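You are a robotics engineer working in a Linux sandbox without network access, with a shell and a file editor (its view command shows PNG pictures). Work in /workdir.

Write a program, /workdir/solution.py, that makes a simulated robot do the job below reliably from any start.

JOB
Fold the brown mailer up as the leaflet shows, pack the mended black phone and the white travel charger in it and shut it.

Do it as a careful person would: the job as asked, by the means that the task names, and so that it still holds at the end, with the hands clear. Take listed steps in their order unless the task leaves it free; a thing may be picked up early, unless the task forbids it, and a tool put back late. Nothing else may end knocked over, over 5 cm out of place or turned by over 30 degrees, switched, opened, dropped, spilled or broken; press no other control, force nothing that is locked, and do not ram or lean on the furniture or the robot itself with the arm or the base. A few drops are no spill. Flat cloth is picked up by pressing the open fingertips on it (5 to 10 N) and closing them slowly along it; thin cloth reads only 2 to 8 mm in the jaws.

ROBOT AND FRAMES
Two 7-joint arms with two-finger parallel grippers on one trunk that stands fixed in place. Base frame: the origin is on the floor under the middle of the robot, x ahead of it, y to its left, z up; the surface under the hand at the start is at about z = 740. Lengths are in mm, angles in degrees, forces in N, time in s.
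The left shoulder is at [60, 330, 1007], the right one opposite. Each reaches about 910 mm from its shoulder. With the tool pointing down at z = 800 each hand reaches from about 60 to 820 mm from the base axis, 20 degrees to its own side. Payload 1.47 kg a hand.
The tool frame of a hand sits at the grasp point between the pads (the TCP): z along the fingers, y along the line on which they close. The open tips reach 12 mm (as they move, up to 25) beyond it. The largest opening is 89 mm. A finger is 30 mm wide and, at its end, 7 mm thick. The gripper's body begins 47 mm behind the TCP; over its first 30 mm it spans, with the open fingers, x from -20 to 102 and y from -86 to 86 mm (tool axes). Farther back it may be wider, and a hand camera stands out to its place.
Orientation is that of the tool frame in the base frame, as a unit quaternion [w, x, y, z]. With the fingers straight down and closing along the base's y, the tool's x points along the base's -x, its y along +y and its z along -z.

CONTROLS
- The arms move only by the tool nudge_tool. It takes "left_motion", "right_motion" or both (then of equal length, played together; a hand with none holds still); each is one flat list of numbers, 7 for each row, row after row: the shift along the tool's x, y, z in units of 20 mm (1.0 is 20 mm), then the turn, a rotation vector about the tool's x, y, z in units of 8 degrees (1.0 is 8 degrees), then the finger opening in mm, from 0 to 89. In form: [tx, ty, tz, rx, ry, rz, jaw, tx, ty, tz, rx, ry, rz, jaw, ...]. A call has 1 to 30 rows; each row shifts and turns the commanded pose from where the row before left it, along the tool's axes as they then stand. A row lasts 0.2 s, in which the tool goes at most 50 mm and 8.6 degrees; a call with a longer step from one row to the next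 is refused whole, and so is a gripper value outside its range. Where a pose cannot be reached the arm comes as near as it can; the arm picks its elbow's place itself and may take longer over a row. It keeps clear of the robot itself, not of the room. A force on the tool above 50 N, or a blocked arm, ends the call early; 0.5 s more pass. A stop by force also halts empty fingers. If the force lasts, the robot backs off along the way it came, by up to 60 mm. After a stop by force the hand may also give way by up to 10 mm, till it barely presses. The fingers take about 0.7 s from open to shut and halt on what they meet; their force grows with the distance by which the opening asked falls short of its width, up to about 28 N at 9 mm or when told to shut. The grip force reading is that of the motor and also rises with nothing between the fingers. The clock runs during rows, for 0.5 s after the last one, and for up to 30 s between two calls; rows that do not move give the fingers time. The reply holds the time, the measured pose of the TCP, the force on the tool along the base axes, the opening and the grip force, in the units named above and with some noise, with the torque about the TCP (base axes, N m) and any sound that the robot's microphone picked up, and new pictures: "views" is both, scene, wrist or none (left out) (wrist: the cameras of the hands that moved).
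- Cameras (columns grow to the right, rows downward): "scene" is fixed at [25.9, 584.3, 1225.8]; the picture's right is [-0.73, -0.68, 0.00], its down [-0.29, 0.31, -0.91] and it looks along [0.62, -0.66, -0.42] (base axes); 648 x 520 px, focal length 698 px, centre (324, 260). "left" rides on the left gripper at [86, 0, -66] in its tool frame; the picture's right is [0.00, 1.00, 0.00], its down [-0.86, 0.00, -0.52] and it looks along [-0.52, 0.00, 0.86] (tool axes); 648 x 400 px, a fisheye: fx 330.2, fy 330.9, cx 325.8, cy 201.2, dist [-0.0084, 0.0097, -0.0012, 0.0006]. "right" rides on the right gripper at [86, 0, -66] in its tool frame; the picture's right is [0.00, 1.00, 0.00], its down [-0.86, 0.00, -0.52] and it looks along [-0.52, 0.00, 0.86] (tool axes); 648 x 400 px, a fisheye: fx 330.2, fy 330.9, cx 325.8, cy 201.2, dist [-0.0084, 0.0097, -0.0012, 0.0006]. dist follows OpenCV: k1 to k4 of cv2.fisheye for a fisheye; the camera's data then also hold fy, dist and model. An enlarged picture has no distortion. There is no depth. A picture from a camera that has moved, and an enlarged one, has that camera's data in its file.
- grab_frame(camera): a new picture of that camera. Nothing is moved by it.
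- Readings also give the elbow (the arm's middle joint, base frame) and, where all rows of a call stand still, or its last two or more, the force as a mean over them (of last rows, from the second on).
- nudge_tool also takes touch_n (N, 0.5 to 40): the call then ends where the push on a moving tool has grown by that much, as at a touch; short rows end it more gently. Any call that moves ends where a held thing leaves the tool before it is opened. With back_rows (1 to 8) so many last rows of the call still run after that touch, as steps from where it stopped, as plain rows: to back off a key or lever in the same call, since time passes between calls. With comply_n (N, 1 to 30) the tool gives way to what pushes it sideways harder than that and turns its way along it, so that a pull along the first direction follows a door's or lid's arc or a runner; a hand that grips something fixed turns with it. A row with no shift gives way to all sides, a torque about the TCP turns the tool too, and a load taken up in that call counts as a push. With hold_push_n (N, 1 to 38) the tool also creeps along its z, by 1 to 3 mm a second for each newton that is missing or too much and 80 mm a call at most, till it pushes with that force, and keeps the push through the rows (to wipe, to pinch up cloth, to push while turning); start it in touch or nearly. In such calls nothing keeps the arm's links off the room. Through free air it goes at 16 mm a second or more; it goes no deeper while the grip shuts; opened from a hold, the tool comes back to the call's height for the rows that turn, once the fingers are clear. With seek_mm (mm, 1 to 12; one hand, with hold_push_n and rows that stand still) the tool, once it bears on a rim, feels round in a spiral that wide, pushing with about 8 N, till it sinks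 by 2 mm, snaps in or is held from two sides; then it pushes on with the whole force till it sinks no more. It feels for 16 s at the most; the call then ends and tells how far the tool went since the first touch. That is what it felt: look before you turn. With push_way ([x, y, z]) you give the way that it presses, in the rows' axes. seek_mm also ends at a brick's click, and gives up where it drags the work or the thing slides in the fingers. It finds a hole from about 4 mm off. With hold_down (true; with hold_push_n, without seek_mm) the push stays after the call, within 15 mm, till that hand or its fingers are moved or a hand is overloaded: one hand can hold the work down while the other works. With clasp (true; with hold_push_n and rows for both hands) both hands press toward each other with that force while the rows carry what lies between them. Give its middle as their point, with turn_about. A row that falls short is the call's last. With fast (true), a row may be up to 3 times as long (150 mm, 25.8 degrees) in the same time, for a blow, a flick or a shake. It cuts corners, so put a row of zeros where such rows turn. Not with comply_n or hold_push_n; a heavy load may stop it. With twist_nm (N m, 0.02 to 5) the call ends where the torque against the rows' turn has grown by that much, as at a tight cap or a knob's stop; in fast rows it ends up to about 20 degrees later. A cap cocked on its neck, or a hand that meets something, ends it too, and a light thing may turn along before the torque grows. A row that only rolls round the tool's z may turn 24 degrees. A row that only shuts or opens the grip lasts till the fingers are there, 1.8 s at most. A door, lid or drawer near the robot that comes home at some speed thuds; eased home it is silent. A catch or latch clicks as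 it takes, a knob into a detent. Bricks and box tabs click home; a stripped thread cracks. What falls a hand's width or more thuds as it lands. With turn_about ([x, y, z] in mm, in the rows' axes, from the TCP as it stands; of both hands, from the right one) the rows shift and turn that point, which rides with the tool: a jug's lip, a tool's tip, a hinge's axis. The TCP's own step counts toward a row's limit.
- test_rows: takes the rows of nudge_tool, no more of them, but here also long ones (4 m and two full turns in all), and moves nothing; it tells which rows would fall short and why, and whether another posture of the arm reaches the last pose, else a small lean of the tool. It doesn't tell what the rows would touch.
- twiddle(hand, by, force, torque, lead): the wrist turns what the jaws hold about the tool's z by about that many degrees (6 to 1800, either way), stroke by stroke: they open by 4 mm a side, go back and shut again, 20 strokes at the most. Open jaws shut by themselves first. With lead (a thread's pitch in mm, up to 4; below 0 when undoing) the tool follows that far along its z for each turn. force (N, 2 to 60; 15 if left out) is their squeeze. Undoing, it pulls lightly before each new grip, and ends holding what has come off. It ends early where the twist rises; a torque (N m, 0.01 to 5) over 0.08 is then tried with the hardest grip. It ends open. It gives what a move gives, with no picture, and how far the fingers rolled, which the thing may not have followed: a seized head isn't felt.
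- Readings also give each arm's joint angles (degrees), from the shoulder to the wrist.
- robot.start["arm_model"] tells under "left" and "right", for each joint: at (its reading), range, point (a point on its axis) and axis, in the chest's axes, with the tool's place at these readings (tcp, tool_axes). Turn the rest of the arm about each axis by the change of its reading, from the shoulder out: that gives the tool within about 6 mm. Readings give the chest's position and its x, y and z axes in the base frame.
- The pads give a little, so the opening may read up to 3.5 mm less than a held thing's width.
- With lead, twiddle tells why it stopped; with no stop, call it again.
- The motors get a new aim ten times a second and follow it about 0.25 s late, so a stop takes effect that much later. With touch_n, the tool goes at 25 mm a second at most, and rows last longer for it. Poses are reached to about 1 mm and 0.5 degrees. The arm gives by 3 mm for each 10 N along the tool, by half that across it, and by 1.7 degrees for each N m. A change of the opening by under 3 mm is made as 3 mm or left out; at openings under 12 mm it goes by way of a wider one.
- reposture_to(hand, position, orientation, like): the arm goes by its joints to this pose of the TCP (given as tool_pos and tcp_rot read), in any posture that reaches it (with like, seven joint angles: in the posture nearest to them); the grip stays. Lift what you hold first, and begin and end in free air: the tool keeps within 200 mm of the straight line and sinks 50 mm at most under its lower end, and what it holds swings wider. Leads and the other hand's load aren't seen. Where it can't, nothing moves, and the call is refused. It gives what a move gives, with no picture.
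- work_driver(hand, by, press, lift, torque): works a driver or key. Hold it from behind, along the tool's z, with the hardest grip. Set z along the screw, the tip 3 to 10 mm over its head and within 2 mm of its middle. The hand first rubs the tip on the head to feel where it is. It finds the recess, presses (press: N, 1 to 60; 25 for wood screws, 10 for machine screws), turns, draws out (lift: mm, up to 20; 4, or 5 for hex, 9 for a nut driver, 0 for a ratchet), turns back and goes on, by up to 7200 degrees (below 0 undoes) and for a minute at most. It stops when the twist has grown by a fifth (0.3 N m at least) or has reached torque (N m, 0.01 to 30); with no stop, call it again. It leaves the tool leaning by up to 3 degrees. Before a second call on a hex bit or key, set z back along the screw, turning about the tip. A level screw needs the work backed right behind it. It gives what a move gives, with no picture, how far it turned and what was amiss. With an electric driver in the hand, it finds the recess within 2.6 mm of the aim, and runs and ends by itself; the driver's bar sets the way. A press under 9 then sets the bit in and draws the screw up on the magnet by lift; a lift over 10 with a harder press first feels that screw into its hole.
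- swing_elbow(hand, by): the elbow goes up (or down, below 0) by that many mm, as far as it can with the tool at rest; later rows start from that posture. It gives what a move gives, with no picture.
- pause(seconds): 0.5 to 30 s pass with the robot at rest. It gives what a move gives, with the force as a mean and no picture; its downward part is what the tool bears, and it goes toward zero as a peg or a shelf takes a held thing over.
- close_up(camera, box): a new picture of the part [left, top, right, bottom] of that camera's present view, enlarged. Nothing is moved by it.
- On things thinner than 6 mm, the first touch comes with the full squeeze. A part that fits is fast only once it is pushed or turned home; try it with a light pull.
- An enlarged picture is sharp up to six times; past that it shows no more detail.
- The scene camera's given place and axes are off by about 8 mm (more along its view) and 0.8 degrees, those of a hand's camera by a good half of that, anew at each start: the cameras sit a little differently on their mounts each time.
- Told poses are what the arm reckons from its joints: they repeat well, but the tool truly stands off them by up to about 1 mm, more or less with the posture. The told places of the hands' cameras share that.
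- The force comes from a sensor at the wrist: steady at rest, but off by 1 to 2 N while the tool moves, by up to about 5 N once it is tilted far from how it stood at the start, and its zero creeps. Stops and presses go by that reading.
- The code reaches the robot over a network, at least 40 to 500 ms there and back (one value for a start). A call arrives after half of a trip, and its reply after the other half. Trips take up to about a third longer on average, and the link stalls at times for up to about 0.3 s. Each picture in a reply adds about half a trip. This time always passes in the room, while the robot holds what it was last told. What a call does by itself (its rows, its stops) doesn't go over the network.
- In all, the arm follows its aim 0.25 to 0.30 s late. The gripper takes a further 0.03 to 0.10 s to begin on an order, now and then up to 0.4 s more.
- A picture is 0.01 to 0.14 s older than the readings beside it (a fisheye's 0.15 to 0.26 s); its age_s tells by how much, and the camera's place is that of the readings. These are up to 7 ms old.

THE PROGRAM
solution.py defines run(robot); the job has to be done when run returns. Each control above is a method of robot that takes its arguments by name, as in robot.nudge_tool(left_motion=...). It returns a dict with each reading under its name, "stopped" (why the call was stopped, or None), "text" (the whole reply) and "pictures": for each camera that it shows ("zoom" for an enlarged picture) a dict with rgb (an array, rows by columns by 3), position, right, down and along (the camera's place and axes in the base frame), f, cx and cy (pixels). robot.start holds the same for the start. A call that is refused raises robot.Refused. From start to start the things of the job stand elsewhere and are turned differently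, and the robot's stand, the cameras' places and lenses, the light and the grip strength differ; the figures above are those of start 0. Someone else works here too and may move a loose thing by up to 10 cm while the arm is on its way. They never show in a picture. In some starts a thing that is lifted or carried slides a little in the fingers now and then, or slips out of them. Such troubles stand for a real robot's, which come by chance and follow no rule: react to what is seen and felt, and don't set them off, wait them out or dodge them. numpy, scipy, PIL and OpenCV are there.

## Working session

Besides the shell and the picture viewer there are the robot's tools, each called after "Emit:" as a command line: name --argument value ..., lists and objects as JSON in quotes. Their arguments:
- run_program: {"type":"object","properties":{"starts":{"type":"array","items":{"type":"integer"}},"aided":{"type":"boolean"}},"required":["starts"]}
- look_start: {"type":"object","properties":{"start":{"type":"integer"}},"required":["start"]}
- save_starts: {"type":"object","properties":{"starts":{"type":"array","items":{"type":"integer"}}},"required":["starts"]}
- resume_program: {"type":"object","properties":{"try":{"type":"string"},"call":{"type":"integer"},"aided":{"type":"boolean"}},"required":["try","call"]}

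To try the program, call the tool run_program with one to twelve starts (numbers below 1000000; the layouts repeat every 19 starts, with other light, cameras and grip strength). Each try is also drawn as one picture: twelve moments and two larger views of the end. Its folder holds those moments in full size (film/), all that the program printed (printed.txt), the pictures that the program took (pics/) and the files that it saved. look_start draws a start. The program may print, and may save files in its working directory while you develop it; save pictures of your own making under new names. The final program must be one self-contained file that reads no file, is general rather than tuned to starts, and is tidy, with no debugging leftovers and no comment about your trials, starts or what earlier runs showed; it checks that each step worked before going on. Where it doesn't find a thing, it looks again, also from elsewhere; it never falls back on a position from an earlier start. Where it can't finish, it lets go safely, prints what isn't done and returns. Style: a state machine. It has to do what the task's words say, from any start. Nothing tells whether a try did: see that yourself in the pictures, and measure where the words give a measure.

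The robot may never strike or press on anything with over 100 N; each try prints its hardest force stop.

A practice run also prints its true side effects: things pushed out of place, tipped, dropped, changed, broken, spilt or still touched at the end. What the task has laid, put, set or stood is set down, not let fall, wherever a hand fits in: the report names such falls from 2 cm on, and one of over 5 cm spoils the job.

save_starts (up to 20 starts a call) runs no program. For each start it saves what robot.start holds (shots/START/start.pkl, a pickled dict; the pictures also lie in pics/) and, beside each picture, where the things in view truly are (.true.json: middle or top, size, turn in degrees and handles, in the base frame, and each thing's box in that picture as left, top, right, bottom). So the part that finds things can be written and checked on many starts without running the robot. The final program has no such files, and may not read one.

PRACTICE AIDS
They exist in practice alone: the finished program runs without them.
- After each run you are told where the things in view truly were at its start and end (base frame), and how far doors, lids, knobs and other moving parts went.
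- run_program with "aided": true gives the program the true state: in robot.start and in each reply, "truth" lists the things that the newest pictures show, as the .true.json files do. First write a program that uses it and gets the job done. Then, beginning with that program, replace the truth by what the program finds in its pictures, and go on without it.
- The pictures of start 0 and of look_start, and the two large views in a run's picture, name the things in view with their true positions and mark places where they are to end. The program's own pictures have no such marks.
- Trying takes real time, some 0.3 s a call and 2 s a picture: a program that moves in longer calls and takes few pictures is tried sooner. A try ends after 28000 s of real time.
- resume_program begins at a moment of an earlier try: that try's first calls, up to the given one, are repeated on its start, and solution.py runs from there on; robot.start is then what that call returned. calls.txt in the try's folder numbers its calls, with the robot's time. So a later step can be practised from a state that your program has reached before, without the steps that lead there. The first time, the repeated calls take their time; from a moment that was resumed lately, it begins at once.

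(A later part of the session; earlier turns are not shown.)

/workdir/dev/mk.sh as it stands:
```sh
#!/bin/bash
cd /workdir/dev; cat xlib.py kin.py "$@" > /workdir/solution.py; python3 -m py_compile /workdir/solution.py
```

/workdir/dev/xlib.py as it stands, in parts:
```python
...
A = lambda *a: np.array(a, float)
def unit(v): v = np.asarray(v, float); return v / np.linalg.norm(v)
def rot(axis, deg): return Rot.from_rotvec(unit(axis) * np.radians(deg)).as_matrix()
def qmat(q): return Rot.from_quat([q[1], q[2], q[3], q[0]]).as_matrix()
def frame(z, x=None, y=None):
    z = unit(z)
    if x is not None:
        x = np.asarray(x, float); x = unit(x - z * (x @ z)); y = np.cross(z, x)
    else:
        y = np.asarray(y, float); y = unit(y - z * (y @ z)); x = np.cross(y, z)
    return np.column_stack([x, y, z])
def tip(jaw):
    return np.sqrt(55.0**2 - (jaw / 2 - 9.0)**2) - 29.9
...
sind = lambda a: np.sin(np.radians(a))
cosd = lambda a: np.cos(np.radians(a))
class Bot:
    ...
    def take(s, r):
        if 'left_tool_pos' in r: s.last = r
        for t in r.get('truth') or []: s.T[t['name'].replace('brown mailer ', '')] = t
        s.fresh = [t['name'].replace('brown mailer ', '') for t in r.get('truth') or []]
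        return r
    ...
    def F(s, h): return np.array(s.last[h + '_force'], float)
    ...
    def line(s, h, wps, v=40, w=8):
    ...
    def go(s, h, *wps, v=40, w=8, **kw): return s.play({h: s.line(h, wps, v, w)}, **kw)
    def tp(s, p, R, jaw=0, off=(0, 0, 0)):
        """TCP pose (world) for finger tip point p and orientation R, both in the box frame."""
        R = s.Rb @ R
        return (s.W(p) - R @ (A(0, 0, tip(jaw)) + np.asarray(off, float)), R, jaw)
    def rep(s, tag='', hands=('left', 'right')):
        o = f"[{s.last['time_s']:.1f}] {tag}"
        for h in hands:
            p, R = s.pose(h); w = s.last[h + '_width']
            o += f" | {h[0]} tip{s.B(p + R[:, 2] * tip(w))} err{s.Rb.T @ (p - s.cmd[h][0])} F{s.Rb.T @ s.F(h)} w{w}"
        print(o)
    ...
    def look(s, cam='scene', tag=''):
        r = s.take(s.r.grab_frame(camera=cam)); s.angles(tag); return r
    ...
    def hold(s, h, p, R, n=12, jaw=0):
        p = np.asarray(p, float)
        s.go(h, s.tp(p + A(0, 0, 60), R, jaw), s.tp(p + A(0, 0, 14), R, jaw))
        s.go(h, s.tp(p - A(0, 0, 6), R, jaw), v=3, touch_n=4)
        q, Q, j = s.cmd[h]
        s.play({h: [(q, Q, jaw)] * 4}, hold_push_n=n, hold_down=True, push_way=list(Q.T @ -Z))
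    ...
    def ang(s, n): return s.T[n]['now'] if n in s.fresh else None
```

Emit:
resume_program --try "010_start0" --call 17 --aided true

```text
start 0: the program ran to its end; ended at 82 s after 18 calls; force stops 0; side effects: parcel is still touched; picture: runs/011_start0/film.png
truly, at the start (base frame, mm): brown mailer middle [436.0, -89.0, 741.0], turned -78.0 degrees; mended black phone middle [642.0, -356.0, 748.0], turned 71.0 degrees; brown mailer inside top [440.0, -88.0, 743.0], turned -78.0 degrees; white travel charger middle [559.0, 211.0, 751.0], turned -123.0 degrees; brown mailer left inner wall middle [396.0, 92.0, 741.0], turned to -0.0 degrees (shut 90.0, open 0.0); brown mailer left wall top middle [403.0, 60.0, 741.0], turned to -0.0 degrees (shut 90.0, open 0.0); brown mailer left back ear middle [492.0, 33.0, 741.0], turned to 0.0 degrees (shut 90.0, open 0.0); brown mailer left outer wall middle [411.0, 27.0, 741.0], turned to -0.0 degrees (shut 90.0, open 0.0); brown mailer left lid wing middle [573.0, 43.0, 741.0], turned to 0.0 degrees (shut 90.0, open 0.0); brown mailer left front ear middle [334.0, -1.0, 741.0], turned to -0.0 degrees (shut 90.0, open 0.0); brown mailer back wall middle [516.0, -71.0, 741.0], turned to -0.0 degrees (shut 90.0, open 0.0); brown mailer lid middle [595.0, -54.0, 741.0], turned to -0.0 degrees (shut 90.0, open 0.0); brown mailer right front ear middle [381.0, -211.0, 741.0], turned to -0.0 degrees (shut 90.0, open 0.0); brown mailer right outer wall middle [462.0, -205.0, 741.0], turned to -0.0 degrees (shut 90.0, open 0.0); brown mailer right wall top middle [469.0, -238.0, 741.0], turned to -0.0 degrees (shut 90.0, open 0.0); brown mailer front wall middle [356.0, -107.0, 741.0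], turned to -0.0 degrees (shut 90.0, open 0.0)
truly, at the end (base frame, mm): brown mailer middle [445.0, -87.0, 741.0], turned -80.0 degrees; mended black phone middle [642.0, -356.0, 748.0], turned 71.0 degrees; brown mailer inside top [449.0, -87.0, 743.0], turned -80.0 degrees; white travel charger middle [559.0, 211.0, 751.0], turned -123.0 degrees; brown mailer left front ear middle [365.0, 1.0, 772.0], turned to -44.7 degrees (shut 90.0, open 0.0); brown mailer back wall middle [526.0, -73.0, 742.0], turned to 0.0 degrees (shut 90.0, open 0.0); brown mailer right outer wall middle [466.0, -205.0, 742.0], turned to 0.0 degrees (shut 90.0, open 0.0); brown mailer front wall middle [398.0, -96.0, 772.0], turned to 96.3 degrees (shut 90.0, open 0.0); brown mailer right back ear middle [544.0, -179.0, 742.0], turned to 0.1 degrees (shut 90.0, open 0.0); brown mailer right front ear middle [400.0, -198.0, 772.0], turned to -44.7 degrees (shut 90.0, open 0.0); brown mailer right wall top middle [472.0, -238.0, 742.0], turned to -0.0 degrees (shut 90.0, open 0.0); brown mailer left outer wall middle [425.0, 30.0, 742.0], turned to 0.0 degrees (shut 90.0, open 0.0); brown mailer right inner wall middle [478.0, -270.0, 742.0], turned to -0.0 degrees (shut 90.0, open 0.0); brown mailer lid middle [605.0, -59.0, 742.0], turned to -0.1 degrees (shut 90.0, open 0.0); brown mailer right lid wing middle [623.0, -157.0, 742.0], turned to -0.0 degrees (shut 90.0, open 0.0); brown mailer left wall top middle [419.0, 63.0, 742.0], turned to -0.0 degrees (shut 90.0, open 0.0)
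truly, parts that move: brown mailer left inner wall turns from 90 (shut) to 0 (open) degrees: -0 at the start, -0 to -0 on the way, -0 at the end; brown mailer left wall top turns from 90 (shut) to 0 (open) degrees: -0 at the start, -0 to -0 on the way, -0 at the end; brown mailer left back ear turns from 90 (shut) to 0 (open) degrees: 0 at the start, 0 to 0.1 on the way, 0.1 at the end; brown mailer left outer wall turns from 90 (shut) to 0 (open) degrees: -0 at the start, -0 to 0.1 on the way, 0 at the end; brown mailer left lid wing turns from 90 (shut) to 0 (open) degrees: 0 at the start, 0 to 0 on the way, 0 at the end; brown mailer left front ear turns from 90 (shut) to 0 (open) degrees: -0 at the start, -78.8 to -0 on the way, -44.7 at the end; brown mailer back wall turns from 90 (shut) to 0 (open) degrees: -0 at the start, -0 to 0.2 on the way, 0 at the end; brown mailer lid turns from 90 (shut) to 0 (open) degrees: -0 at the start, -0.1 to -0 on the way, -0.1 at the end
[46.8]  | l tip[ -53.9 -118.1  -10.1] err[0. 0. 0.] F[ 0.1 -0.4  0.3] w0.0 | r tip[11.2 14.4  4.4] err[0. 0. 0.] F[ 1.5  0.9 19.8] w0.0
130 126.1 [-0.3 -1.2  2.6] -0.9
140 134.9 [-0.1 -2.6  3.6] -1.0
148 139.9 [-1.6 -4.3  8.1] -9.4
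156 145.4 [-4.  -5.6 12.6] -22.5
164 151.6 [-4.8 -5.8 16. ] -43.2
170 160.0 [-4.8 -3.9 14. ] -73.5
175 161.2 [-8.  -6.3 20.2] -77.5
    released box [445.0, -87.0, 741.0] -80.0 0 bw=0 fw=91 lfe=-38 low=0 lwt=-0 lid=-0 rbe=0 rfe=-38 riw=-0 rlw=-0 row=0 rwt=-0
    again box [445.0, -87.0, 741.0] -80.0 0 bw=0 fw=161 lbe=0 lfe=-79 liw=-0 low=0 lwt=-0 rbe=0 rfe=-79 riw=-0 row=0 rwt=-0
    released box [445.0, -87.0, 741.0] -80.0 0 bw=0 fw=96 lfe=-45 low=0 lwt=-0 lid=-0 rbe=0 rfe=-45 riw=-0 rlw=-0 row=0 rwt=-0
```

```bash
cd /workdir/dev && cat > e5.py <<'EOF'
def run(robot):
    b = Bot(robot); b.o = A(442, -87, 740); b.Rb = rot(Z, -79); b.rep()
    h = 'left'
    R = frame(-Z, x=-Y); off = A(-15, 0, 0); u = -55
    P = lambda v, z, t=0: b.tp((u, v, z), rot(X, t) @ R, 0, off)
    hv = -51.5
    def at(a, r=48): return P(hv - r * cosd(a) - 1.5 * sind(a), 1.5 + r * sind(a) - 1.5 * cosd(a), 20 if a < 100 else 10)
    b.go('right', b.tp((25, 35, 30), rot(X, -5) @ rot(Y, 30) @ frame(-Z, x=A(-.1, 1, 0))))
    b.hold('right', (35, 30, 3), rot(X, -5) @ rot(Y, 35) @ frame(-Z, x=A(-.1, 1, 0)), 15)
    b.go(h, at(20), at(40), at(55)); F0 = b.F(h)
    a = 140
    for t in (0, 0, 0, 8, 25):
        b.go(h, *[at(x) for x in np.arange(70, a, 14)], at(a), v=15, views='wrist'); a1 = b.ang('front wall'); f1 = b.F(h) - F0
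        if t: b.take(robot.pause(seconds=t))
        f2 = b.F(h) - F0
        b.go(h, *[at(x) for x in np.arange(a - 14, 55, -14)], v=15, views='wrist'); print(t, a1, f1, f2, b.ang('front wall'), b.ang('left front ear'))
    robot.pause(seconds=10); b.look('left', 'later')
EOF
./mk.sh e5.py
```

```text
(no output)
```

Emit:
resume_program --try "010_start0" --call 17 --aided true

```text
start 0: the program ran to its end; ended at 120 s after 19 calls; force stops 0; side effects: parcel is still touched; picture: runs/012_start0/film.png
truly, at the start (base frame, mm): brown mailer middle [436.0, -89.0, 741.0], turned -78.0 degrees; mended black phone middle [642.0, -356.0, 748.0], turned 71.0 degrees; brown mailer inside top [440.0, -88.0, 743.0], turned -78.0 degrees; white travel charger middle [559.0, 211.0, 751.0], turned -123.0 degrees; brown mailer left inner wall middle [396.0, 92.0, 741.0], turned to -0.0 degrees (shut 90.0, open 0.0); brown mailer left wall top middle [403.0, 60.0, 741.0], turned to -0.0 degrees (shut 90.0, open 0.0); brown mailer left back ear middle [492.0, 33.0, 741.0], turned to 0.0 degrees (shut 90.0, open 0.0); brown mailer left outer wall middle [411.0, 27.0, 741.0], turned to -0.0 degrees (shut 90.0, open 0.0); brown mailer left lid wing middle [573.0, 43.0, 741.0], turned to 0.0 degrees (shut 90.0, open 0.0); brown mailer left front ear middle [334.0, -1.0, 741.0], turned to -0.0 degrees (shut 90.0, open 0.0); brown mailer back wall middle [516.0, -71.0, 741.0], turned to -0.0 degrees (shut 90.0, open 0.0); brown mailer lid middle [595.0, -54.0, 741.0], turned to -0.0 degrees (shut 90.0, open 0.0); brown mailer right front ear middle [381.0, -211.0, 741.0], turned to -0.0 degrees (shut 90.0, open 0.0); brown mailer right outer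 wall middle [462.0, -205.0, 741.0], turned to -0.0 degrees (shut 90.0, open 0.0); brown mailer right wall top middle [469.0, -238.0, 741.0], turned to -0.0 degrees (shut 90.0, open 0.0); brown mailer front wall middle [356.0, -107.0, 741.0], turned to -0.0 degrees (shut 90.0, open 0.0)
truly, at the end (base frame, mm): brown mailer middle [445.0, -86.0, 741.0], turned -80.0 degrees; mended black phone middle [642.0, -356.0, 748.0], turned 71.0 degrees; brown mailer inside top [449.0, -86.0, 743.0], turned -80.0 degrees; white travel charger middle [559.0, 211.0, 751.0], turned -123.0 degrees; brown mailer back wall middle [526.0, -73.0, 742.0], turned to 0.1 degrees (shut 90.0, open 0.0); brown mailer front wall middle [389.0, -96.0, 771.0], turned to 79.3 degrees (shut 90.0, open 0.0); brown mailer left front ear middle [370.0, 10.0, 770.0], turned to -1.4 degrees (shut 90.0, open 0.0); brown mailer right outer wall middle [465.0, -204.0, 742.0], turned to 0.0 degrees (shut 90.0, open 0.0); brown mailer right back ear middle [543.0, -179.0, 742.0], turned to 0.1 degrees (shut 90.0, open 0.0); brown mailer right front ear middle [407.0, -202.0, 770.0], turned to -1.4 degrees (shut 90.0, open 0.0); brown mailer right wall top middle [471.0, -237.0, 742.0], turned to -0.0 degrees (shut 90.0, open 0.0); brown mailer left outer wall middle [425.0, 31.0, 742.0], turned to 0.0 degrees (shut 90.0, open 0.0); brown mailer right inner wall middle [477.0, -270.0, 742.0], turned to -0.0 degrees (shut 90.0, open 0.0); brown mailer lid middle [605.0, -59.0, 742.0], turned to -0.1 degrees (shut 90.0, open 0.0); brown mailer right lid wing middle [622.0, -157.0, 742.0], turned to -0.0 degrees (shut 90.0, open 0.0); brown mailer left wall top middle [419.0, 64.0, 742.0], turned to -0.0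 degrees (shut 90.0, open 0.0)
truly, parts that move: brown mailer left inner wall turns from 90 (shut) to 0 (open) degrees: -0 at the start, -0 to -0 on the way, -0 at the end; brown mailer left wall top turns from 90 (shut) to 0 (open) degrees: -0 at the start, -0 to -0 on the way, -0 at the end; brown mailer left back ear turns from 90 (shut) to 0 (open) degrees: 0 at the start, 0 to 0.1 on the way, 0.1 at the end; brown mailer left outer wall turns from 90 (shut) to 0 (open) degrees: -0 at the start, -0 to 0.1 on the way, 0 at the end; brown mailer left lid wing turns from 90 (shut) to 0 (open) degrees: 0 at the start, 0 to 0 on the way, 0 at the end; brown mailer left front ear turns from 90 (shut) to 0 (open) degrees: -0 at the start, -2.3 to -0 on the way, -1.4 at the end; brown mailer back wall turns from 90 (shut) to 0 (open) degrees: -0 at the start, -0 to 0.1 on the way, 0.1 at the end; brown mailer lid turns from 90 (shut) to 0 (open) degrees: -0 at the start, -0.1 to -0 on the way, -0.1 at the end
[46.8]  | l tip[ -53.9 -118.1  -10.1] err[0. 0. 0.] F[ 0.1 -0.4  0.3] w0.0 | r tip[11.2 14.4  4.4] err[0. 0. 0.] F[ 1.5  0.9 19.8] w0.0
0 135.7 [-3.3 -1.7  3.7] [-3.3 -1.7  3.7] 72.9 -1.3
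0 135.7 [-2.9 -1.3  3.2] [-2.9 -1.3  3.2] 74.5 -1.3
0 135.6 [-3.2 -1.1  4.2] [-3.2 -1.1  4.2] 75.7 -1.3
8 135.5 [-2.9 -0.7  3.7] [-2.5 -0.6  3.5] 79.3 -1.3
25 135.3 [-2.6 -1.8  3.2] [-1.7 -1.5  3.3] 79.3 -1.4
    later box [445.0, -86.0, 741.0] -80.0 0 bw=0 fw=79 lfe=-1 low=0 lwt=-0 lid=-0 rbe=0 rfe=-1 riw=-0 rlw=-0 row=0 rwt=-0
```

```bash
cd /workdir/dev && cat > geo.py <<'EOF'
exec(open('/workdir/dev/xlib.py').read()); exec(open('/workdir/dev/kin.py').read())
import cv2, pickle, itertools
from scipy.spatial import ConvexHull
def project(cam,P):
    d=P-np.array(cam['position']); x=d@np.array(cam['right']); y=d@np.array(cam['down']); z=d@np.array(cam['along'])
    if cam.get('model')=='fisheye':
        r=np.hypot(x,y)+1e-9; th=np.arctan2(r,z); k=cam['dist']; t=th*(1+k[0]*th**2+k[1]*th**4+k[2]*th**6+k[3]*th**8)
        return np.stack([cam['cx']+cam['f']*t*x/r, cam['cy']+cam['fy']*t*y/r],-1)
    return np.stack([cam['cx']+cam['f']*x/z, cam['cy']+cam['f']*y/z],-1)
def prism(yz, x0, x1): return np.array([(x, y, z) for x in (x0, x1) for y, z in yz], float)
def cuboid(c, h): return np.array([np.array(c) + np.array(s) * h for s in itertools.product((-1, 1), repeat=3)], float)
def bar(a, b, r, x):
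    a, b = np.array(a, float), np.array(b, float); d = unit(b - a); n = np.array([-d[1], d[0]])
    return prism([a - d * r * .7 + n * r * .7, a - d * r * .7 - n * r * .7, a + n * r, a - n * r, b + n * r, b - n * r, b + d * r * .7 + n * r * .7, b + d * r * .7 - n * r * .7], -x, x)
def gripper(w):
    t = tip(w); h = w / 2; parts = {}
    for s in (1, -1):
        m = np.array([1, s, 1])
        parts['pad%d' % s] = prism([(h, t), (h + 4, t), (h + 7, t - 3), (h + 7, t - 38), (h, t - 38)], -15, 15) * m
        parts['fing%d' % s] = prism([(h + 6, t - 8), (h + 12, t - 12), (h + 14, t - 34), (h + 32, t - 57), (h + 32, t - 65), (h + 24, t - 67), (h + 4, t - 48), (h + 1, t - 38)], -10, 10) * m
        parts['outer%d' % s] = bar((35, -91), (h + 26, t - 61), 10, 9) * m
        parts['inner%d' % s] = bar((20, -76), (h + 11, t - 46), 6, 16) * m
    parts['body'] = np.vstack([cuboid((0, 0, -49), A(18, 40, 2)), cuboid((0, 0, -70), A(22, 50, 2)), cuboid((0, 0, -125), A(30, 42, 2))])
    ring = np.array([(40 * cosd(a), 40 * sind(a)) for a in range(0, 360, 30)])
    parts['wrist'] = np.array([(x, y, z) for x, y in ring for z in (-125, -290)])
    parts['cam'] = cuboid((0, 0, 0), A(12, 13, 12)) @ rot(Y, -31).T + A(92, 0, -76)
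    parts['strut'] = np.vstack([cuboid((30, 0, -122), A(4, 5, 4)), cuboid((88, 0, -80), A(4, 5, 4))])
    parts['rear'] = cuboid((-45, 0, -105), A(10, 20, 18))
    return parts
def draw(im, cam, pts, col, k=1):
    uv = project(cam, pts) * k
    cv2.polylines(im, [cv2.convexHull(uv.astype(np.float32)).astype(np.int32)], True, col, 1, cv2.LINE_AA)
EOF
cat > t2.py <<'EOF'
exec(open('geo.py').read())
ims=[]
for s,box in ((17,(330,0,648,430)),(12,(230,0,500,300)),(0,(260,0,500,250))):
    st=pickle.load(open(f'../shots/{s}/start.pkl','rb')); cam=st['pictures']['scene']; k=600/(box[3]-box[1])
    im=cv2.resize(cam['rgb'][...,::-1],None,fx=k,fy=k,interpolation=cv2.INTER_CUBIC)
    p=A(*st['left_tool_pos']); R=qmat(st['left_tcp_rot'])
    for n,P in gripper(89).items(): draw(im,cam,P@R.T+p,(0,255,0),k)
    ims.append(im[int(box[1]*k):int(box[1]*k)+600,int(box[0]*k):int(box[2]*k)])
cv2.imwrite('../tmp/g.png',np.hstack(ims))
EOF
python3 t2.py; head -3 ../runs/012_start0/calls.txt; tail -3 ../runs/012_start0/calls.txt
```

```text
1 1.6 s nudge_tool
2 7.1 s nudge_tool
3 9.2 s nudge_tool
34 108.9 s nudge_tool
35 119.6 s pause
36 119.8 s grab_frame
```

View /workdir/tmp/g.png

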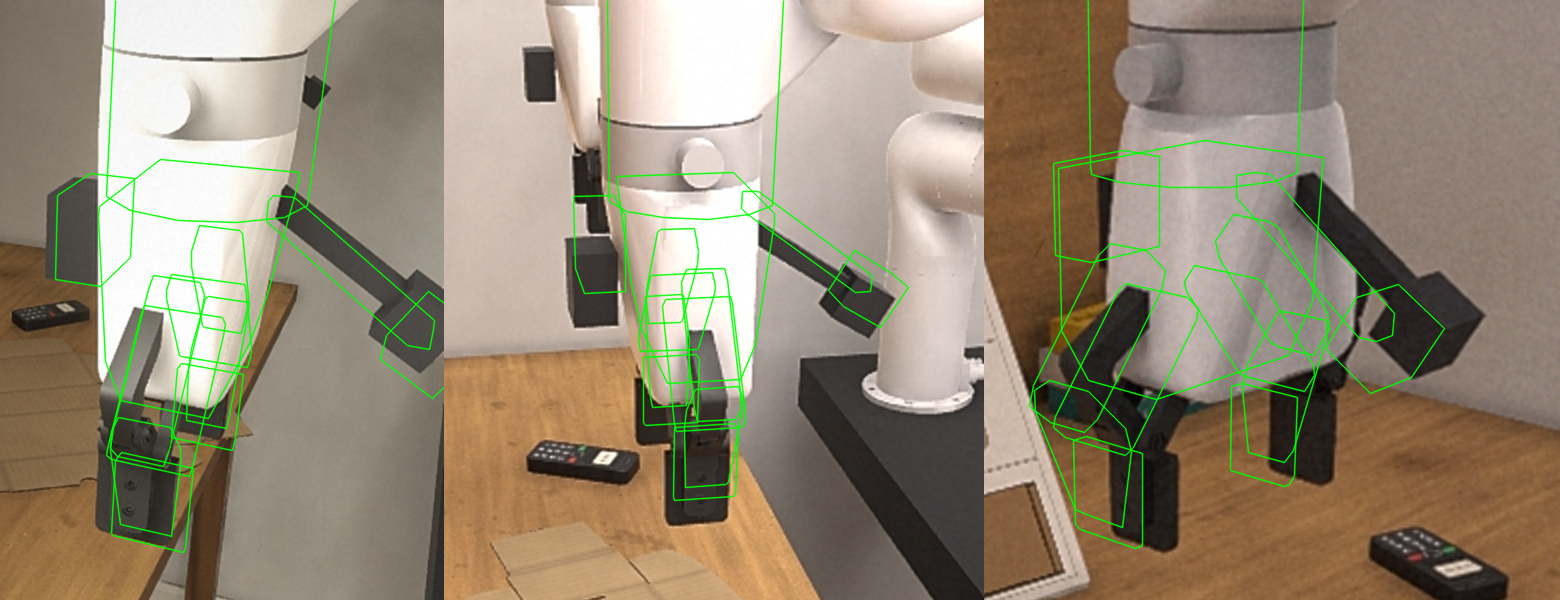

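```bash
cd /workdir/dev && cat > t3.py <<'EOF'
exec(open('geo.py').read())
tiles=[]
for s in range(19):
    st=pickle.load(open(f'../shots/{s}/start.pkl','rb'))
    y,x=np.meshgrid(np.arange(600,-600,-3.),np.arange(1100,200,-3.))
    P=np.stack([x,y,0*x+740],-1); out=np.zeros(x.shape+(3,),np.uint8); best=np.full(x.shape,1e9)
    for c in ('scene','left','right'):
        cam=st['pictures'][c]; uv=project(cam,P).astype(np.float32); H,W=cam['rgb'].shape[:2]
        im=cv2.remap(cam['rgb'][...,::-1].copy(),uv[...,0],uv[...,1],cv2.INTER_LINEAR)
        ok=(uv[...,0]>0)&(uv[...,0]<W)&(uv[...,1]>0)&(uv[...,1]<H)&((P-cam['position'])@cam['along']>0)
        if c!='scene': ok&=~((uv[...,1]>255)&((abs(uv[...,0]-150)<90)|(abs(uv[...,0]-500)<90)))
        cost=np.linalg.norm(P-cam['position'],axis=-1)+(2000 if c=='scene' else 0); m=ok&(cost<best); out[m]=im[m]; best[m]=cost[m]
    for xx in range(300,1100,100): cv2.line(out,(0,int((1100-xx)/3)),(8,int((1100-xx)/3)),(255,255,255)); cv2.putText(out,str(xx),(10,int((1100-xx)/3)+4),0,.35,(255,255,255))
    cv2.line(out,(200,290),(200,300),(0,255,0)); cv2.putText(out,str(s),(360,20),0,.7,(0,255,255),2)
    tiles.append(out)
tiles.append(0*out)
cv2.imwrite('../tmp/top.png',np.vstack([np.hstack(tiles[i:i+5]) for i in range(0,20,5)]))
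EOF
python3 t3.py
```

```text
(no output)
```

View /workdir/tmp/top.png

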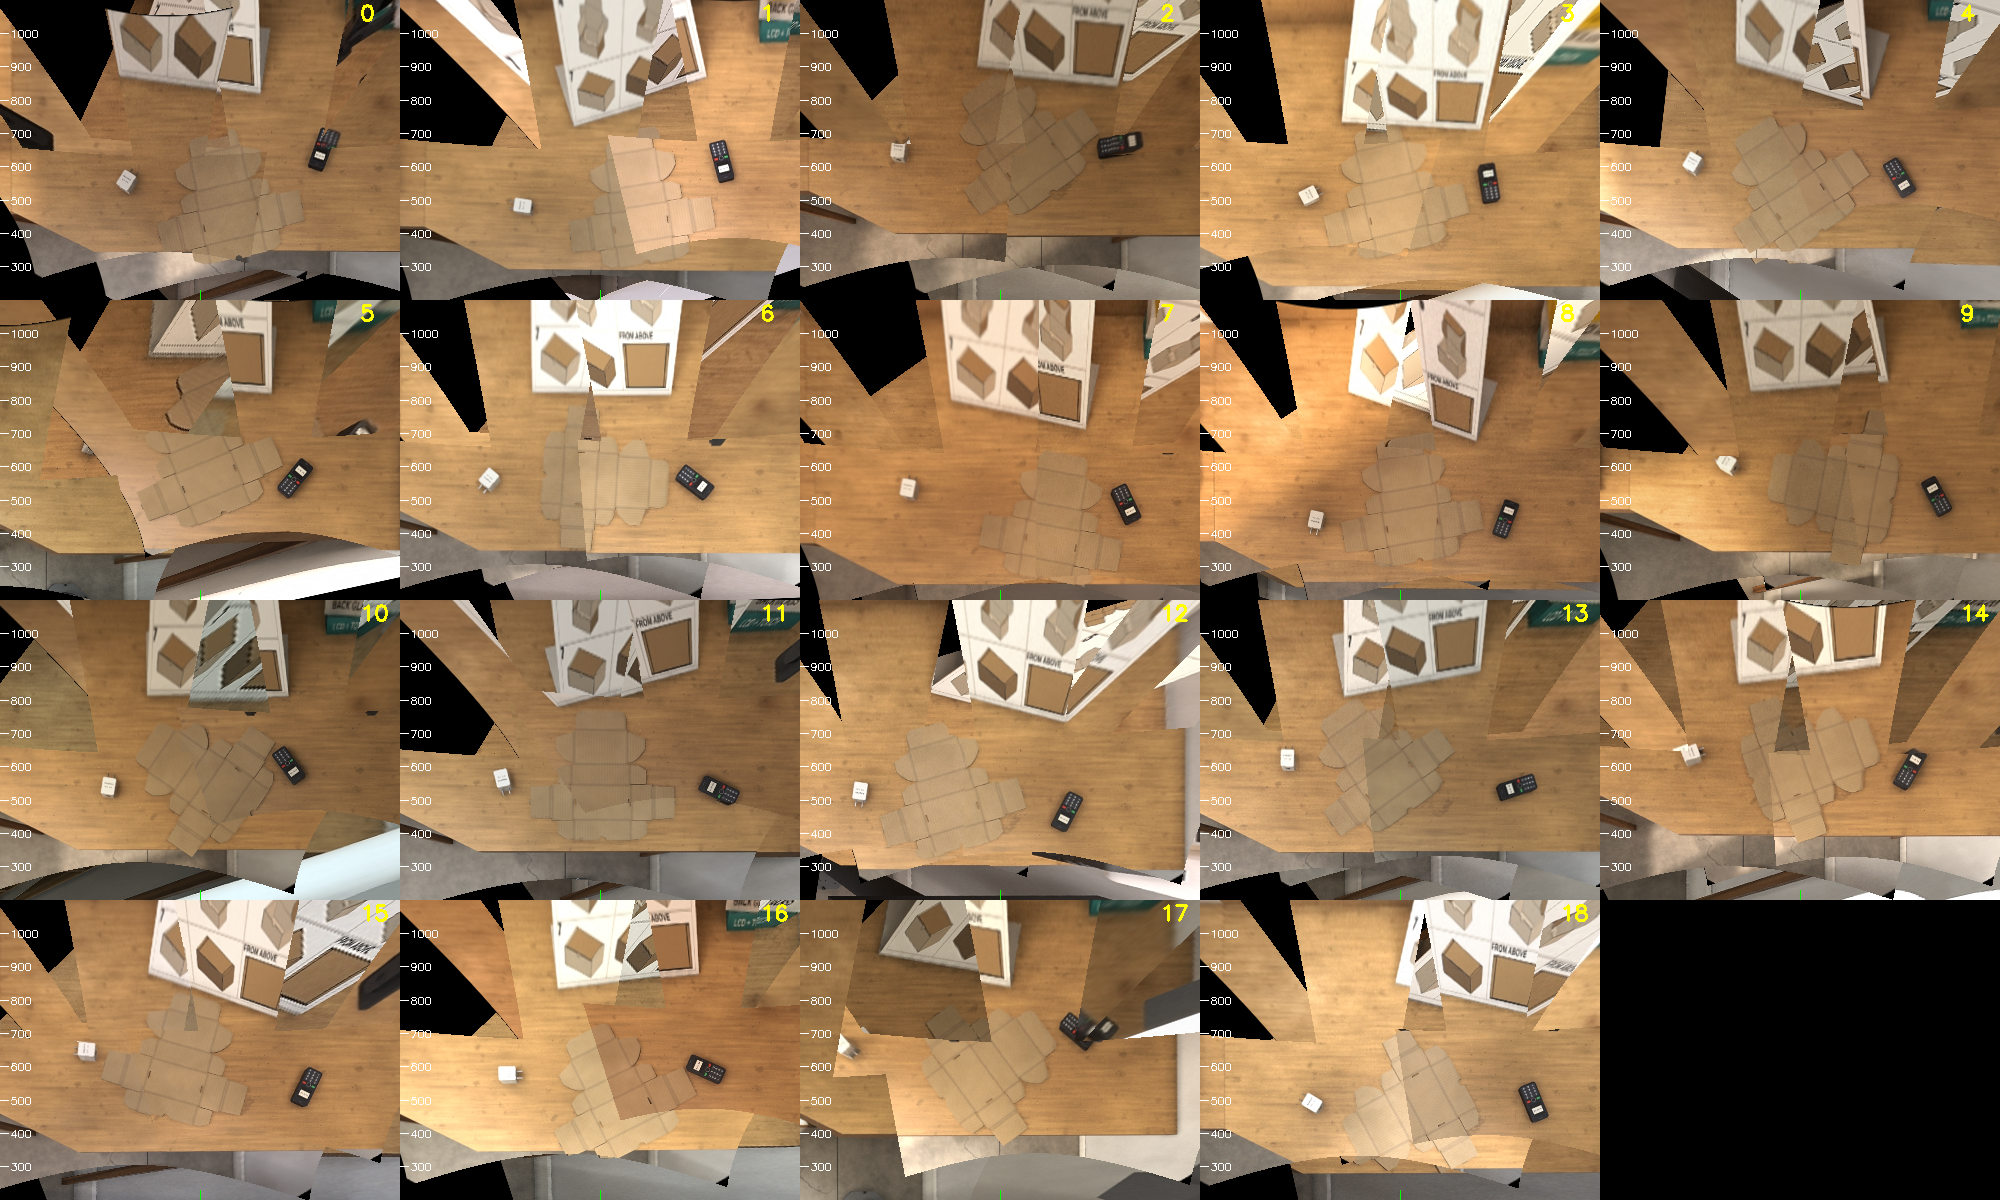

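```bash
cd /workdir/dev && cat > core.py <<'EOF'
import numpy as np
from scipy.spatial.transform import Rotation

X, Y, Z = np.eye(3)
HANDS = ("left", "right")
SIGN = {"left": 1, "right": -1}
HAND = {1: "left", -1: "right"}


class Trouble(Exception):
    """A step did not work."""


def vec(*a):
    return np.array(a, float)


def unit(v):
    v = np.asarray(v, float)
    return v / np.linalg.norm(v)


def sind(a):
    return np.sin(np.radians(a))


def cosd(a):
    return np.cos(np.radians(a))


def wrap(a):
    return (a + 180.0) % 360.0 - 180.0


def rot(axis, deg):
    return Rotation.from_rotvec(unit(axis) * np.radians(deg)).as_matrix()


def rotvec(R):
    return Rotation.from_matrix(R).as_rotvec()


def turn(v):
    return Rotation.from_rotvec(v).as_matrix()


def tool_axes(along, cam):
    """Tool orientation with the fingers along `along` and the camera towards `cam`."""
    z = unit(along)
    x = unit(cam - z * (cam @ z))
    return np.column_stack([x, np.cross(z, x), z])


def lean(deg, toward):
    """Direction of the fingers of a downward hand whose wrist leans towards `toward`."""
    return -(sind(deg) * unit(toward) + cosd(deg) * Z)


def tip_reach(jaw):
    """How far the fingertips stand beyond the TCP at this opening."""
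    return np.sqrt(55.0 ** 2 - (jaw / 2 - 9.0) ** 2) - 29.9


class Pose:
    """A hand's TCP, orientation and opening."""

    def __init__(self, p, R, jaw):
        self.p, self.R, self.jaw = np.array(p, float), R, float(jaw)

    @property
    def tip(self):
        return self.p + self.R[:, 2] * tip_reach(self.jaw)

    def shifted(self, d):
        return Pose(self.p + d, self.R, self.jaw)

    def opened(self, jaw):
        return Pose(self.p, self.R, jaw)


class Frame:
    """The mailer's floor: u across, v from the front wall to the lid, z up from the table."""

    def __init__(self, o, yaw, mirror=1):
        self.o, self.yaw, self.mirror = np.array(o, float), yaw, mirror
        self.M = rot(Z, yaw) @ np.diag([mirror, 1.0, 1.0])

    def mirrored(self, mirror):
        return Frame(self.o, self.yaw, mirror)

    def world(self, p):
        return self.o + np.asarray(p, float) @ self.M.T

    def local(self, p):
        return (np.asarray(p, float) - self.o) @ self.M

    def way(self, d):
        return self.M @ np.asarray(d, float)

    def pose(self, at, along, cam, jaw=0, side=None, by=0.0):
        """Pose with the fingertips' middle at `at`, or the point `by` mm towards `side` of it."""
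        R = tool_axes(self.way(along), self.way(cam))
        p = self.world(at) - R[:, 2] * tip_reach(jaw)
        if side is not None:
            s = self.way(side)
            p = p - by * unit(s - R[:, 2] * (s @ R[:, 2]))
        return Pose(p, R, jaw)


class Hands:
    """Turns paths of poses into rows and keeps track of both hands."""

    def __init__(self, robot):
        self.robot = robot
        self.reply = robot.start
        self.sounds = []
        self.aim = {h: self.read(h) for h in HANDS}
        for a in self.aim.values():
            a.jaw = min(89.0, round(a.jaw))

    def read(self, h):
        w, x, y, z = self.reply[h + "_tcp_rot"]
        return Pose(self.reply[h + "_tool_pos"], Rotation.from_quat([x, y, z, w]).as_matrix(),
                    self.reply[h + "_width"])

    def force(self, h):
        return np.array(self.reply.get(h + "_mean force") or self.reply[h + "_force"], float)

    def width(self, h):
        return self.reply[h + "_width"]

    def sync(self, h):
        self.aim[h] = self.read(h).opened(self.aim[h].jaw)

    def rows(self, h, path):
        at, out = self.aim[h], []
        for to in path:
            out += [*(at.R.T @ (to.p - at.p) / 20), *(np.degrees(rotvec(at.R.T @ to.R)) / 8), to.jaw]
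            at = to
        return [round(float(v), 5) for v in out]

    def play(self, paths, **options):
        """Runs the paths, one pose a row; returns True if a touch ended them."""
        n = max(len(p) for p in paths.values())
        paths = {h: list(p) + [p[-1]] * (n - len(p)) for h, p in paths.items()}
        for i in range(0, n, 30):
            part = {h: p[i:i + 30] for h, p in paths.items()}
            extra = {k: v for k, v in options.items() if k != "views" or i + 30 >= n}
            self.reply = self.robot.nudge_tool(**{h + "_motion": self.rows(h, p) for h, p in part.items()}, **extra)
            stopped, text = self.reply["stopped"], self.reply["text"]
            short = "out of reach" in text
            self.note(self.reply)
            for h, p in part.items():
                self.aim[h] = p[-1]
                if stopped or short or "hold_push_n" in options:
                    self.sync(h)
            if short or (stopped and "as much as was asked" not in stopped):
                raise Trouble(stopped or "a pose is out of reach")
            if stopped:
                return True
        return False

    def note(self, reply):
        pass

    def path(self, h, goals, step=40.0, spin=8.0):
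        """Rows through the goals: the fingertips go straight, and the wrist turns the way its joint allows."""
        at, out = self.aim[h], []
        for to in goals:
            (t0, a0), (t1, a1) = self.split(h, at.R), self.split(h, to.R)
            if np.linalg.norm(rotvec(at.R.T @ to.R)) < 0.6:
                a1 = a0 + wrap(a1 - a0)
            angle = np.hypot(np.degrees(np.linalg.norm(t1 - t0)), a1 - a0)
            n = int(max(1, np.ceil(np.linalg.norm(to.p - at.p) / step), np.ceil(1.15 * angle / spin)))
            p0, p1 = at.p + at.R[:, 2] * 20, to.p + to.R[:, 2] * 20
            for k in np.arange(1, n + 1) / n:
                R = turn(t0 + (t1 - t0) * k) @ rot(Z, a0 + (a1 - a0) * k) @ np.diag([1.0, -1.0, -1.0])
                out.append(Pose(p0 + (p1 - p0) * k - R[:, 2] * 20, R, to.jaw))
            at = to
        return out

    @staticmethod
    def split(h, R):
        """An orientation as a lean and a heading of the camera; the heading never passes the own shoulder."""
        axis = np.cross(-Z, R[:, 2])
        size = np.linalg.norm(axis)
        tilt = axis / max(size, 1e-9) * np.arctan2(size, -R[2, 2])
        x = turn(-tilt) @ R[:, 0]
        return tilt, wrap(np.degrees(np.arctan2(x[1], x[0])) + 40 * SIGN[h]) - 40 * SIGN[h]

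    def go(self, h, *goals, step=40.0, spin=8.0, **options):
        return self.play({h: self.path(h, goals, step, spin)}, **options)

    def go_both(self, goals, step=40.0, spin=8.0, **options):
        return self.play({h: self.path(h, g, step, spin) for h, g in goals.items()}, **options)

    def shift(self, h, d, **options):
        return self.go(h, self.aim[h].shifted(np.asarray(d, float)), **options)

    def grip(self, h, jaw):
        self.play({h: [self.aim[h].opened(jaw)]})
        return self.width(h)

    def wait(self, seconds):
        self.reply = self.robot.pause(seconds=seconds)
        self.note(self.reply)
EOF
cat > dbg.py <<'EOF'

np.set_printoptions(precision=1, suppress=True, linewidth=200)
TRUE = {}
FRESH = []
def _note(self, r):
    if r.get('truth') is not None:
        FRESH[:] = [t['name'].replace('brown mailer ', '') for t in r['truth']]
        for t in r['truth']: TRUE[t['name'].replace('brown mailer ', '')] = t
    extra = [l for l in r['text'].split('\n') if l and not l.startswith(('left_', 'right_', 'chest', 'time_s', 'left joints allow', 'right joints allow')) and 'as much as was asked' not in l and 'f, cx and cy' not in l]
    if extra: print('   >>', ' | '.join(extra)[:300])
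Hands.note = _note
def true_frame():
    m = TRUE['brown mailer']; yaw = m['yaw']
    a = np.array(m['centre'][:2]); R = rot(Z, yaw)[:2, :2]
    piv = {'back wall': (0, 51.5), 'front wall': (0, -51.5), 'left outer wall': (-88.3, 0), 'right outer wall': (88.3, 0)}
    P = [(np.zeros(2), a)] + [(np.array(v), np.array(TRUE[n]['pivot'][:2])) for n, v in piv.items() if n in FRESH]
    L = np.array([p[0] for p in P]); Wd = np.array([p[1] for p in P])
    if len(P) > 2:
        l, w = L - L.mean(0), Wd - Wd.mean(0)
        y2 = np.degrees(np.arctan2((l[:, 0] * w[:, 1] - l[:, 1] * w[:, 0]).sum(), (l * w).sum()))
        yaw += .5 * np.clip(wrap(y2 - yaw), -.9, .9)
    o = (Wd - L @ rot(Z, yaw)[:2, :2].T).mean(0)
    return Frame([*o, 740], yaw)
def angles(tag=''):
    m = TRUE['brown mailer']
    short = lambda n: ''.join(w[0] for w in n.split()) if n != 'lid' else n
    print('   ', tag, 'box', m['centre'], m['yaw'], m['tilt'], ' '.join(f"{short(n)}={TRUE[n]['now']:.0f}" for n in sorted(FRESH) if 'now' in TRUE[n] and abs(TRUE[n]['now']) > 1.4))
def peek(H, cam='scene', tag=''):
    H.note(H.robot.grab_frame(camera=cam)); angles(tag)
def rep(H, B, tag='', hands=HANDS):
    print(f"[{H.reply['time_s']:.0f}] {tag}", *[f"| {h[0]} tip{B.local(H.read(h).tip)} F{H.force(h) @ B.M} w{H.width(h)}" for h in hands])
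def joints(H, h): print('   ', h, np.round(H.reply[h + '_joint angles']))
EOF
cat > mk.sh <<'EOF'
#!/bin/bash
cd /workdir/dev; cat core.py dbg.py "$@" > /workdir/solution.py; python3 -m py_compile /workdir/solution.py
EOF
cat > e6.py <<'EOF'
def run(robot):
    H = Hands(robot); H.note(robot.start); B = true_frame(); angles('start')
    h = 'left'
    # open fingertips on the floor, turn by +45 twice
    P = lambda B, z: B.pose((0, 0, z), -Z, Y, 89)
    H.go_both({'left': [B.pose((-60, 0, 200), -Z, Y, 89)], 'right': [Pose((400, -330, 1000), H.aim['right'].R, 0)]})
    H.go(h, P(B, 14))
    H.go(h, P(B, -5), step=3, touch_n=3); rep(H, B, 'touch')
    z = B.local(H.aim[h].tip)[2]
    for n, (y0, y1) in ((5, (0, 30)), (10, (30, 60))):
        H.play({h: [H.aim[h]] * 3}, hold_push_n=n); z = B.local(H.aim[h].tip)[2]; rep(H, B, 'press')
        H.play({h: [P(Frame(B.o, B.yaw + a), z) for a in np.arange(y0 + 3, y1 + 1, 3)]}, hold_push_n=n, views='wrist'); rep(H, B, 'turned'); angles(); print(H.reply['left_torque'])
    B2 = Frame(B.o + vec(15, -35, 0), B.yaw + 60)
    H.go(h, P(B2, z), step=5, hold_push_n=6, views='wrist'); rep(H, B, 'moved'); angles()
    H.shift(h, 40 * Z)
    # the same on the outer wall
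    B = true_frame()
    Q = lambda B, z: B.pose((-119, 0, z), -Z, X, 80)
    H.go(h, Q(B, 14)); H.go(h, Q(B, -5), step=3, touch_n=3); H.play({h: [H.aim[h]] * 3}, hold_push_n=6); z = B.local(H.aim[h].tip)[2]
    H.play({h: [Q(Frame(B.o, B.yaw + a), z) for a in np.arange(3, 31, 3)]}, hold_push_n=6, views='wrist'); rep(H, B, 'turned'); angles(); print(H.reply['left_torque'])
    H.shift(h, 100 * Z, views='scene'); angles()
EOF
./mk.sh e6.py
```

```text
(no output)
```

Emit:
run_program --starts '[11]' --aided true

```text
start 11: the program crashed; ended at 21 s after 8 calls; force stops 0; side effects: parcel is still touched; parcel back is still touched; picture: runs/013_start11/film.png
truly, at the start (base frame, mm): brown mailer middle [493.0, -6.0, 741.0], turned -90.0 degrees; mended black phone middle [528.0, -349.0, 748.0], turned -25.0 degrees; brown mailer inside top [497.0, -6.0, 743.0], turned -90.0 degrees; white travel charger middle [544.0, 284.0, 751.0], turned 104.0 degrees; brown mailer right back ear middle [573.0, -113.0, 741.0], turned to 0.0 degrees (shut 90.0, open 0.0); brown mailer right inner wall middle [492.0, -191.0, 741.0], turned to -0.0 degrees (shut 90.0, open 0.0); brown mailer right lid wing middle [655.0, -106.0, 741.0], turned to 0.0 degrees (shut 90.0, open 0.0); brown mailer right wall top middle [492.0, -158.0, 741.0], turned to -0.0 degrees (shut 90.0, open 0.0); brown mailer right outer wall middle [492.0, -125.0, 741.0], turned to -0.0 degrees (shut 90.0, open 0.0); brown mailer left front ear middle [413.0, 102.0, 741.0], turned to -0.0 degrees (shut 90.0, open 0.0); brown mailer lid middle [655.0, -6.0, 741.0], turned to -0.0 degrees (shut 90.0, open 0.0); brown mailer back wall middle [575.0, -6.0, 741.0], turned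 to -0.0 degrees (shut 90.0, open 0.0); brown mailer left outer wall middle [494.0, 114.0, 741.0], turned to -0.0 degrees (shut 90.0, open 0.0); brown mailer front wall middle [411.0, -5.0, 741.0], turned to 0.0 degrees (shut 90.0, open 0.0); brown mailer right front ear middle [412.0, -113.0, 741.0], turned to -0.0 degrees (shut 90.0, open 0.0); brown mailer left wall top middle [494.0, 147.0, 741.0], turned to -0.0 degrees (shut 90.0, open 0.0)
truly, at the end (base frame, mm): brown mailer middle [494.0, -22.0, 741.0], turned -88.0 degrees; mended black phone middle [528.0, -349.0, 748.0], turned -25.0 degrees; brown mailer inside top [498.0, -22.0, 743.0], turned -88.0 degrees; white travel charger middle [544.0, 284.0, 751.0], turned 104.0 degrees; brown mailer back wall middle [576.0, -19.0, 741.0], turned to 0.0 degrees (shut 90.0, open 0.0); brown mailer front wall middle [412.0, -24.0, 742.0], turned to 0.1 degrees (shut 90.0, open 0.0); brown mailer right outer wall middle [497.0, -141.0, 742.0], turned to 0.0 degrees (shut 90.0, open 0.0); brown mailer right back ear middle [577.0, -127.0, 742.0], turned to 0.0 degrees (shut 90.0, open 0.0); brown mailer left outer wall middle [491.0, 97.0, 741.0], turned to 0.0 degrees (shut 90.0, open 0.0); brown mailer right front ear middle [416.0, -131.0, 742.0], turned to 0.0 degrees (shut 90.0, open 0.0); brown mailer left back ear middle [571.0, 88.0, 742.0], turned to 0.2 degrees (shut 90.0, open 0.0); brown mailer right wall top middle [498.0, -175.0, 742.0], turned to 0.0 degrees (shut 90.0, open 0.0); brown mailer left front ear middle [410.0, 83.0, 742.0], turned to 0.0 degrees (shut 90.0, open 0.0); brown mailer lid middle [656.0, -17.0, 741.0], turned to 0.0 degrees (shut 90.0, open 0.0); brown mailer left wall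 top middle [490.0, 131.0, 741.0], turned to -0.0 degrees (shut 90.0, open 0.0); brown mailer right inner wall middle [499.0, -208.0, 742.0], turned to 0.0 degrees (shut 90.0, open 0.0)
truly, parts that move: brown mailer right back ear turns from 90 (shut) to 0 (open) degrees: 0 at the start, 0 to 0 on the way, 0 at the end; brown mailer right inner wall turns from 90 (shut) to 0 (open) degrees: -0 at the start, -0 to -0 on the way, 0 at the end; brown mailer right lid wing turns from 90 (shut) to 0 (open) degrees: 0 at the start, 0 to 0 on the way, 0 at the end; brown mailer right wall top turns from 90 (shut) to 0 (open) degrees: -0 at the start, -0 to -0 on the way, 0 at the end; brown mailer right outer wall turns from 90 (shut) to 0 (open) degrees: -0 at the start, -0 to -0 on the way, 0 at the end; brown mailer left front ear turns from 90 (shut) to 0 (open) degrees: -0 at the start, -0 to -0 on the way, 0 at the end; brown mailer lid turns from 90 (shut) to 0 (open) degrees: -0 at the start, -0 to -0 on the way, 0 at the end; brown mailer back wall turns from 90 (shut) to 0 (open) degrees: -0 at the start, -0 to -0 on the way, 0 at the end
    start box [493.0, -6.0, 741.0] -90.0 0 
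[10] touch | l tip[-0.1 -0.6  3. ] F[0.4 0.1 0.5] w88.8 | r tip[325.2 -91.2 235.1] F[ 0.1 -0.3  0. ] w0.0
[12] press | l tip[ 0.1 -0.4  2.8] F[-0.8 -1.4  4.6] w88.8 | r tip[325.1 -91.4 235.2] F[ 0.  -0.2  0. ] w0.0
[14] turned | l tip[-0.3  1.4  2.7] F[-1.   0.7  5.7] w88.8 | r tip[325.1 -91.3 235.1] F[-0.1 -0.3  0. ] w0.0
     box [491.0, -7.0, 741.0] -89.0 0 
[0.1, 0.06, -0.16]
[16] press | l tip[-0.3  1.3  2.7] F[-2.1 -1.   9.6] w89.2 | r tip[325.1 -91.4 235.2] F[ 0.  -0.2 -0. ] w0.0
[18] turned | l tip[3.2 0.6 1.6] F[ 1.9 -0.1  9.6] w90.7 | r tip[325.2 -91.4 235.1] F[ 0.  -0.2  0. ] w0.0
     box [491.0, -7.0, 741.0] -89.0 0 
[-0.02, -0.16, -0.21]
   >> stopped in row 8 (left hand): the held thing left the tool; the commanded pose is now the measured one
Traceback (most recent call last):
  File "solution.py", line 252, in run
    H.go(h, P(B2, z), step=5, hold_push_n=6, views='wrist'); rep(H, B, 'moved'); angles()
    ~~~~^^^^^^^^^^^^^^^^^^^^^^^^^^^^^^^^^^^^^^^^^^^^^^^^^^^
  File "solution.py", line 192, in go
    return self.play({h: self.path(h, goals, step, spin)}, **options)
           ~~~~~~~~~^^^^^^^^^^^^^^^^^^^^^^^^^^^^^^^^^^^^^^^^^^^^^^^^^
  File "solution.py", line 158, in play
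    raise Trouble(stopped or "a pose is out of reach")
<run_path>.Trouble: stopped in row 8 (left hand): the held thing left the tool; the commanded pose is now the measured one
```

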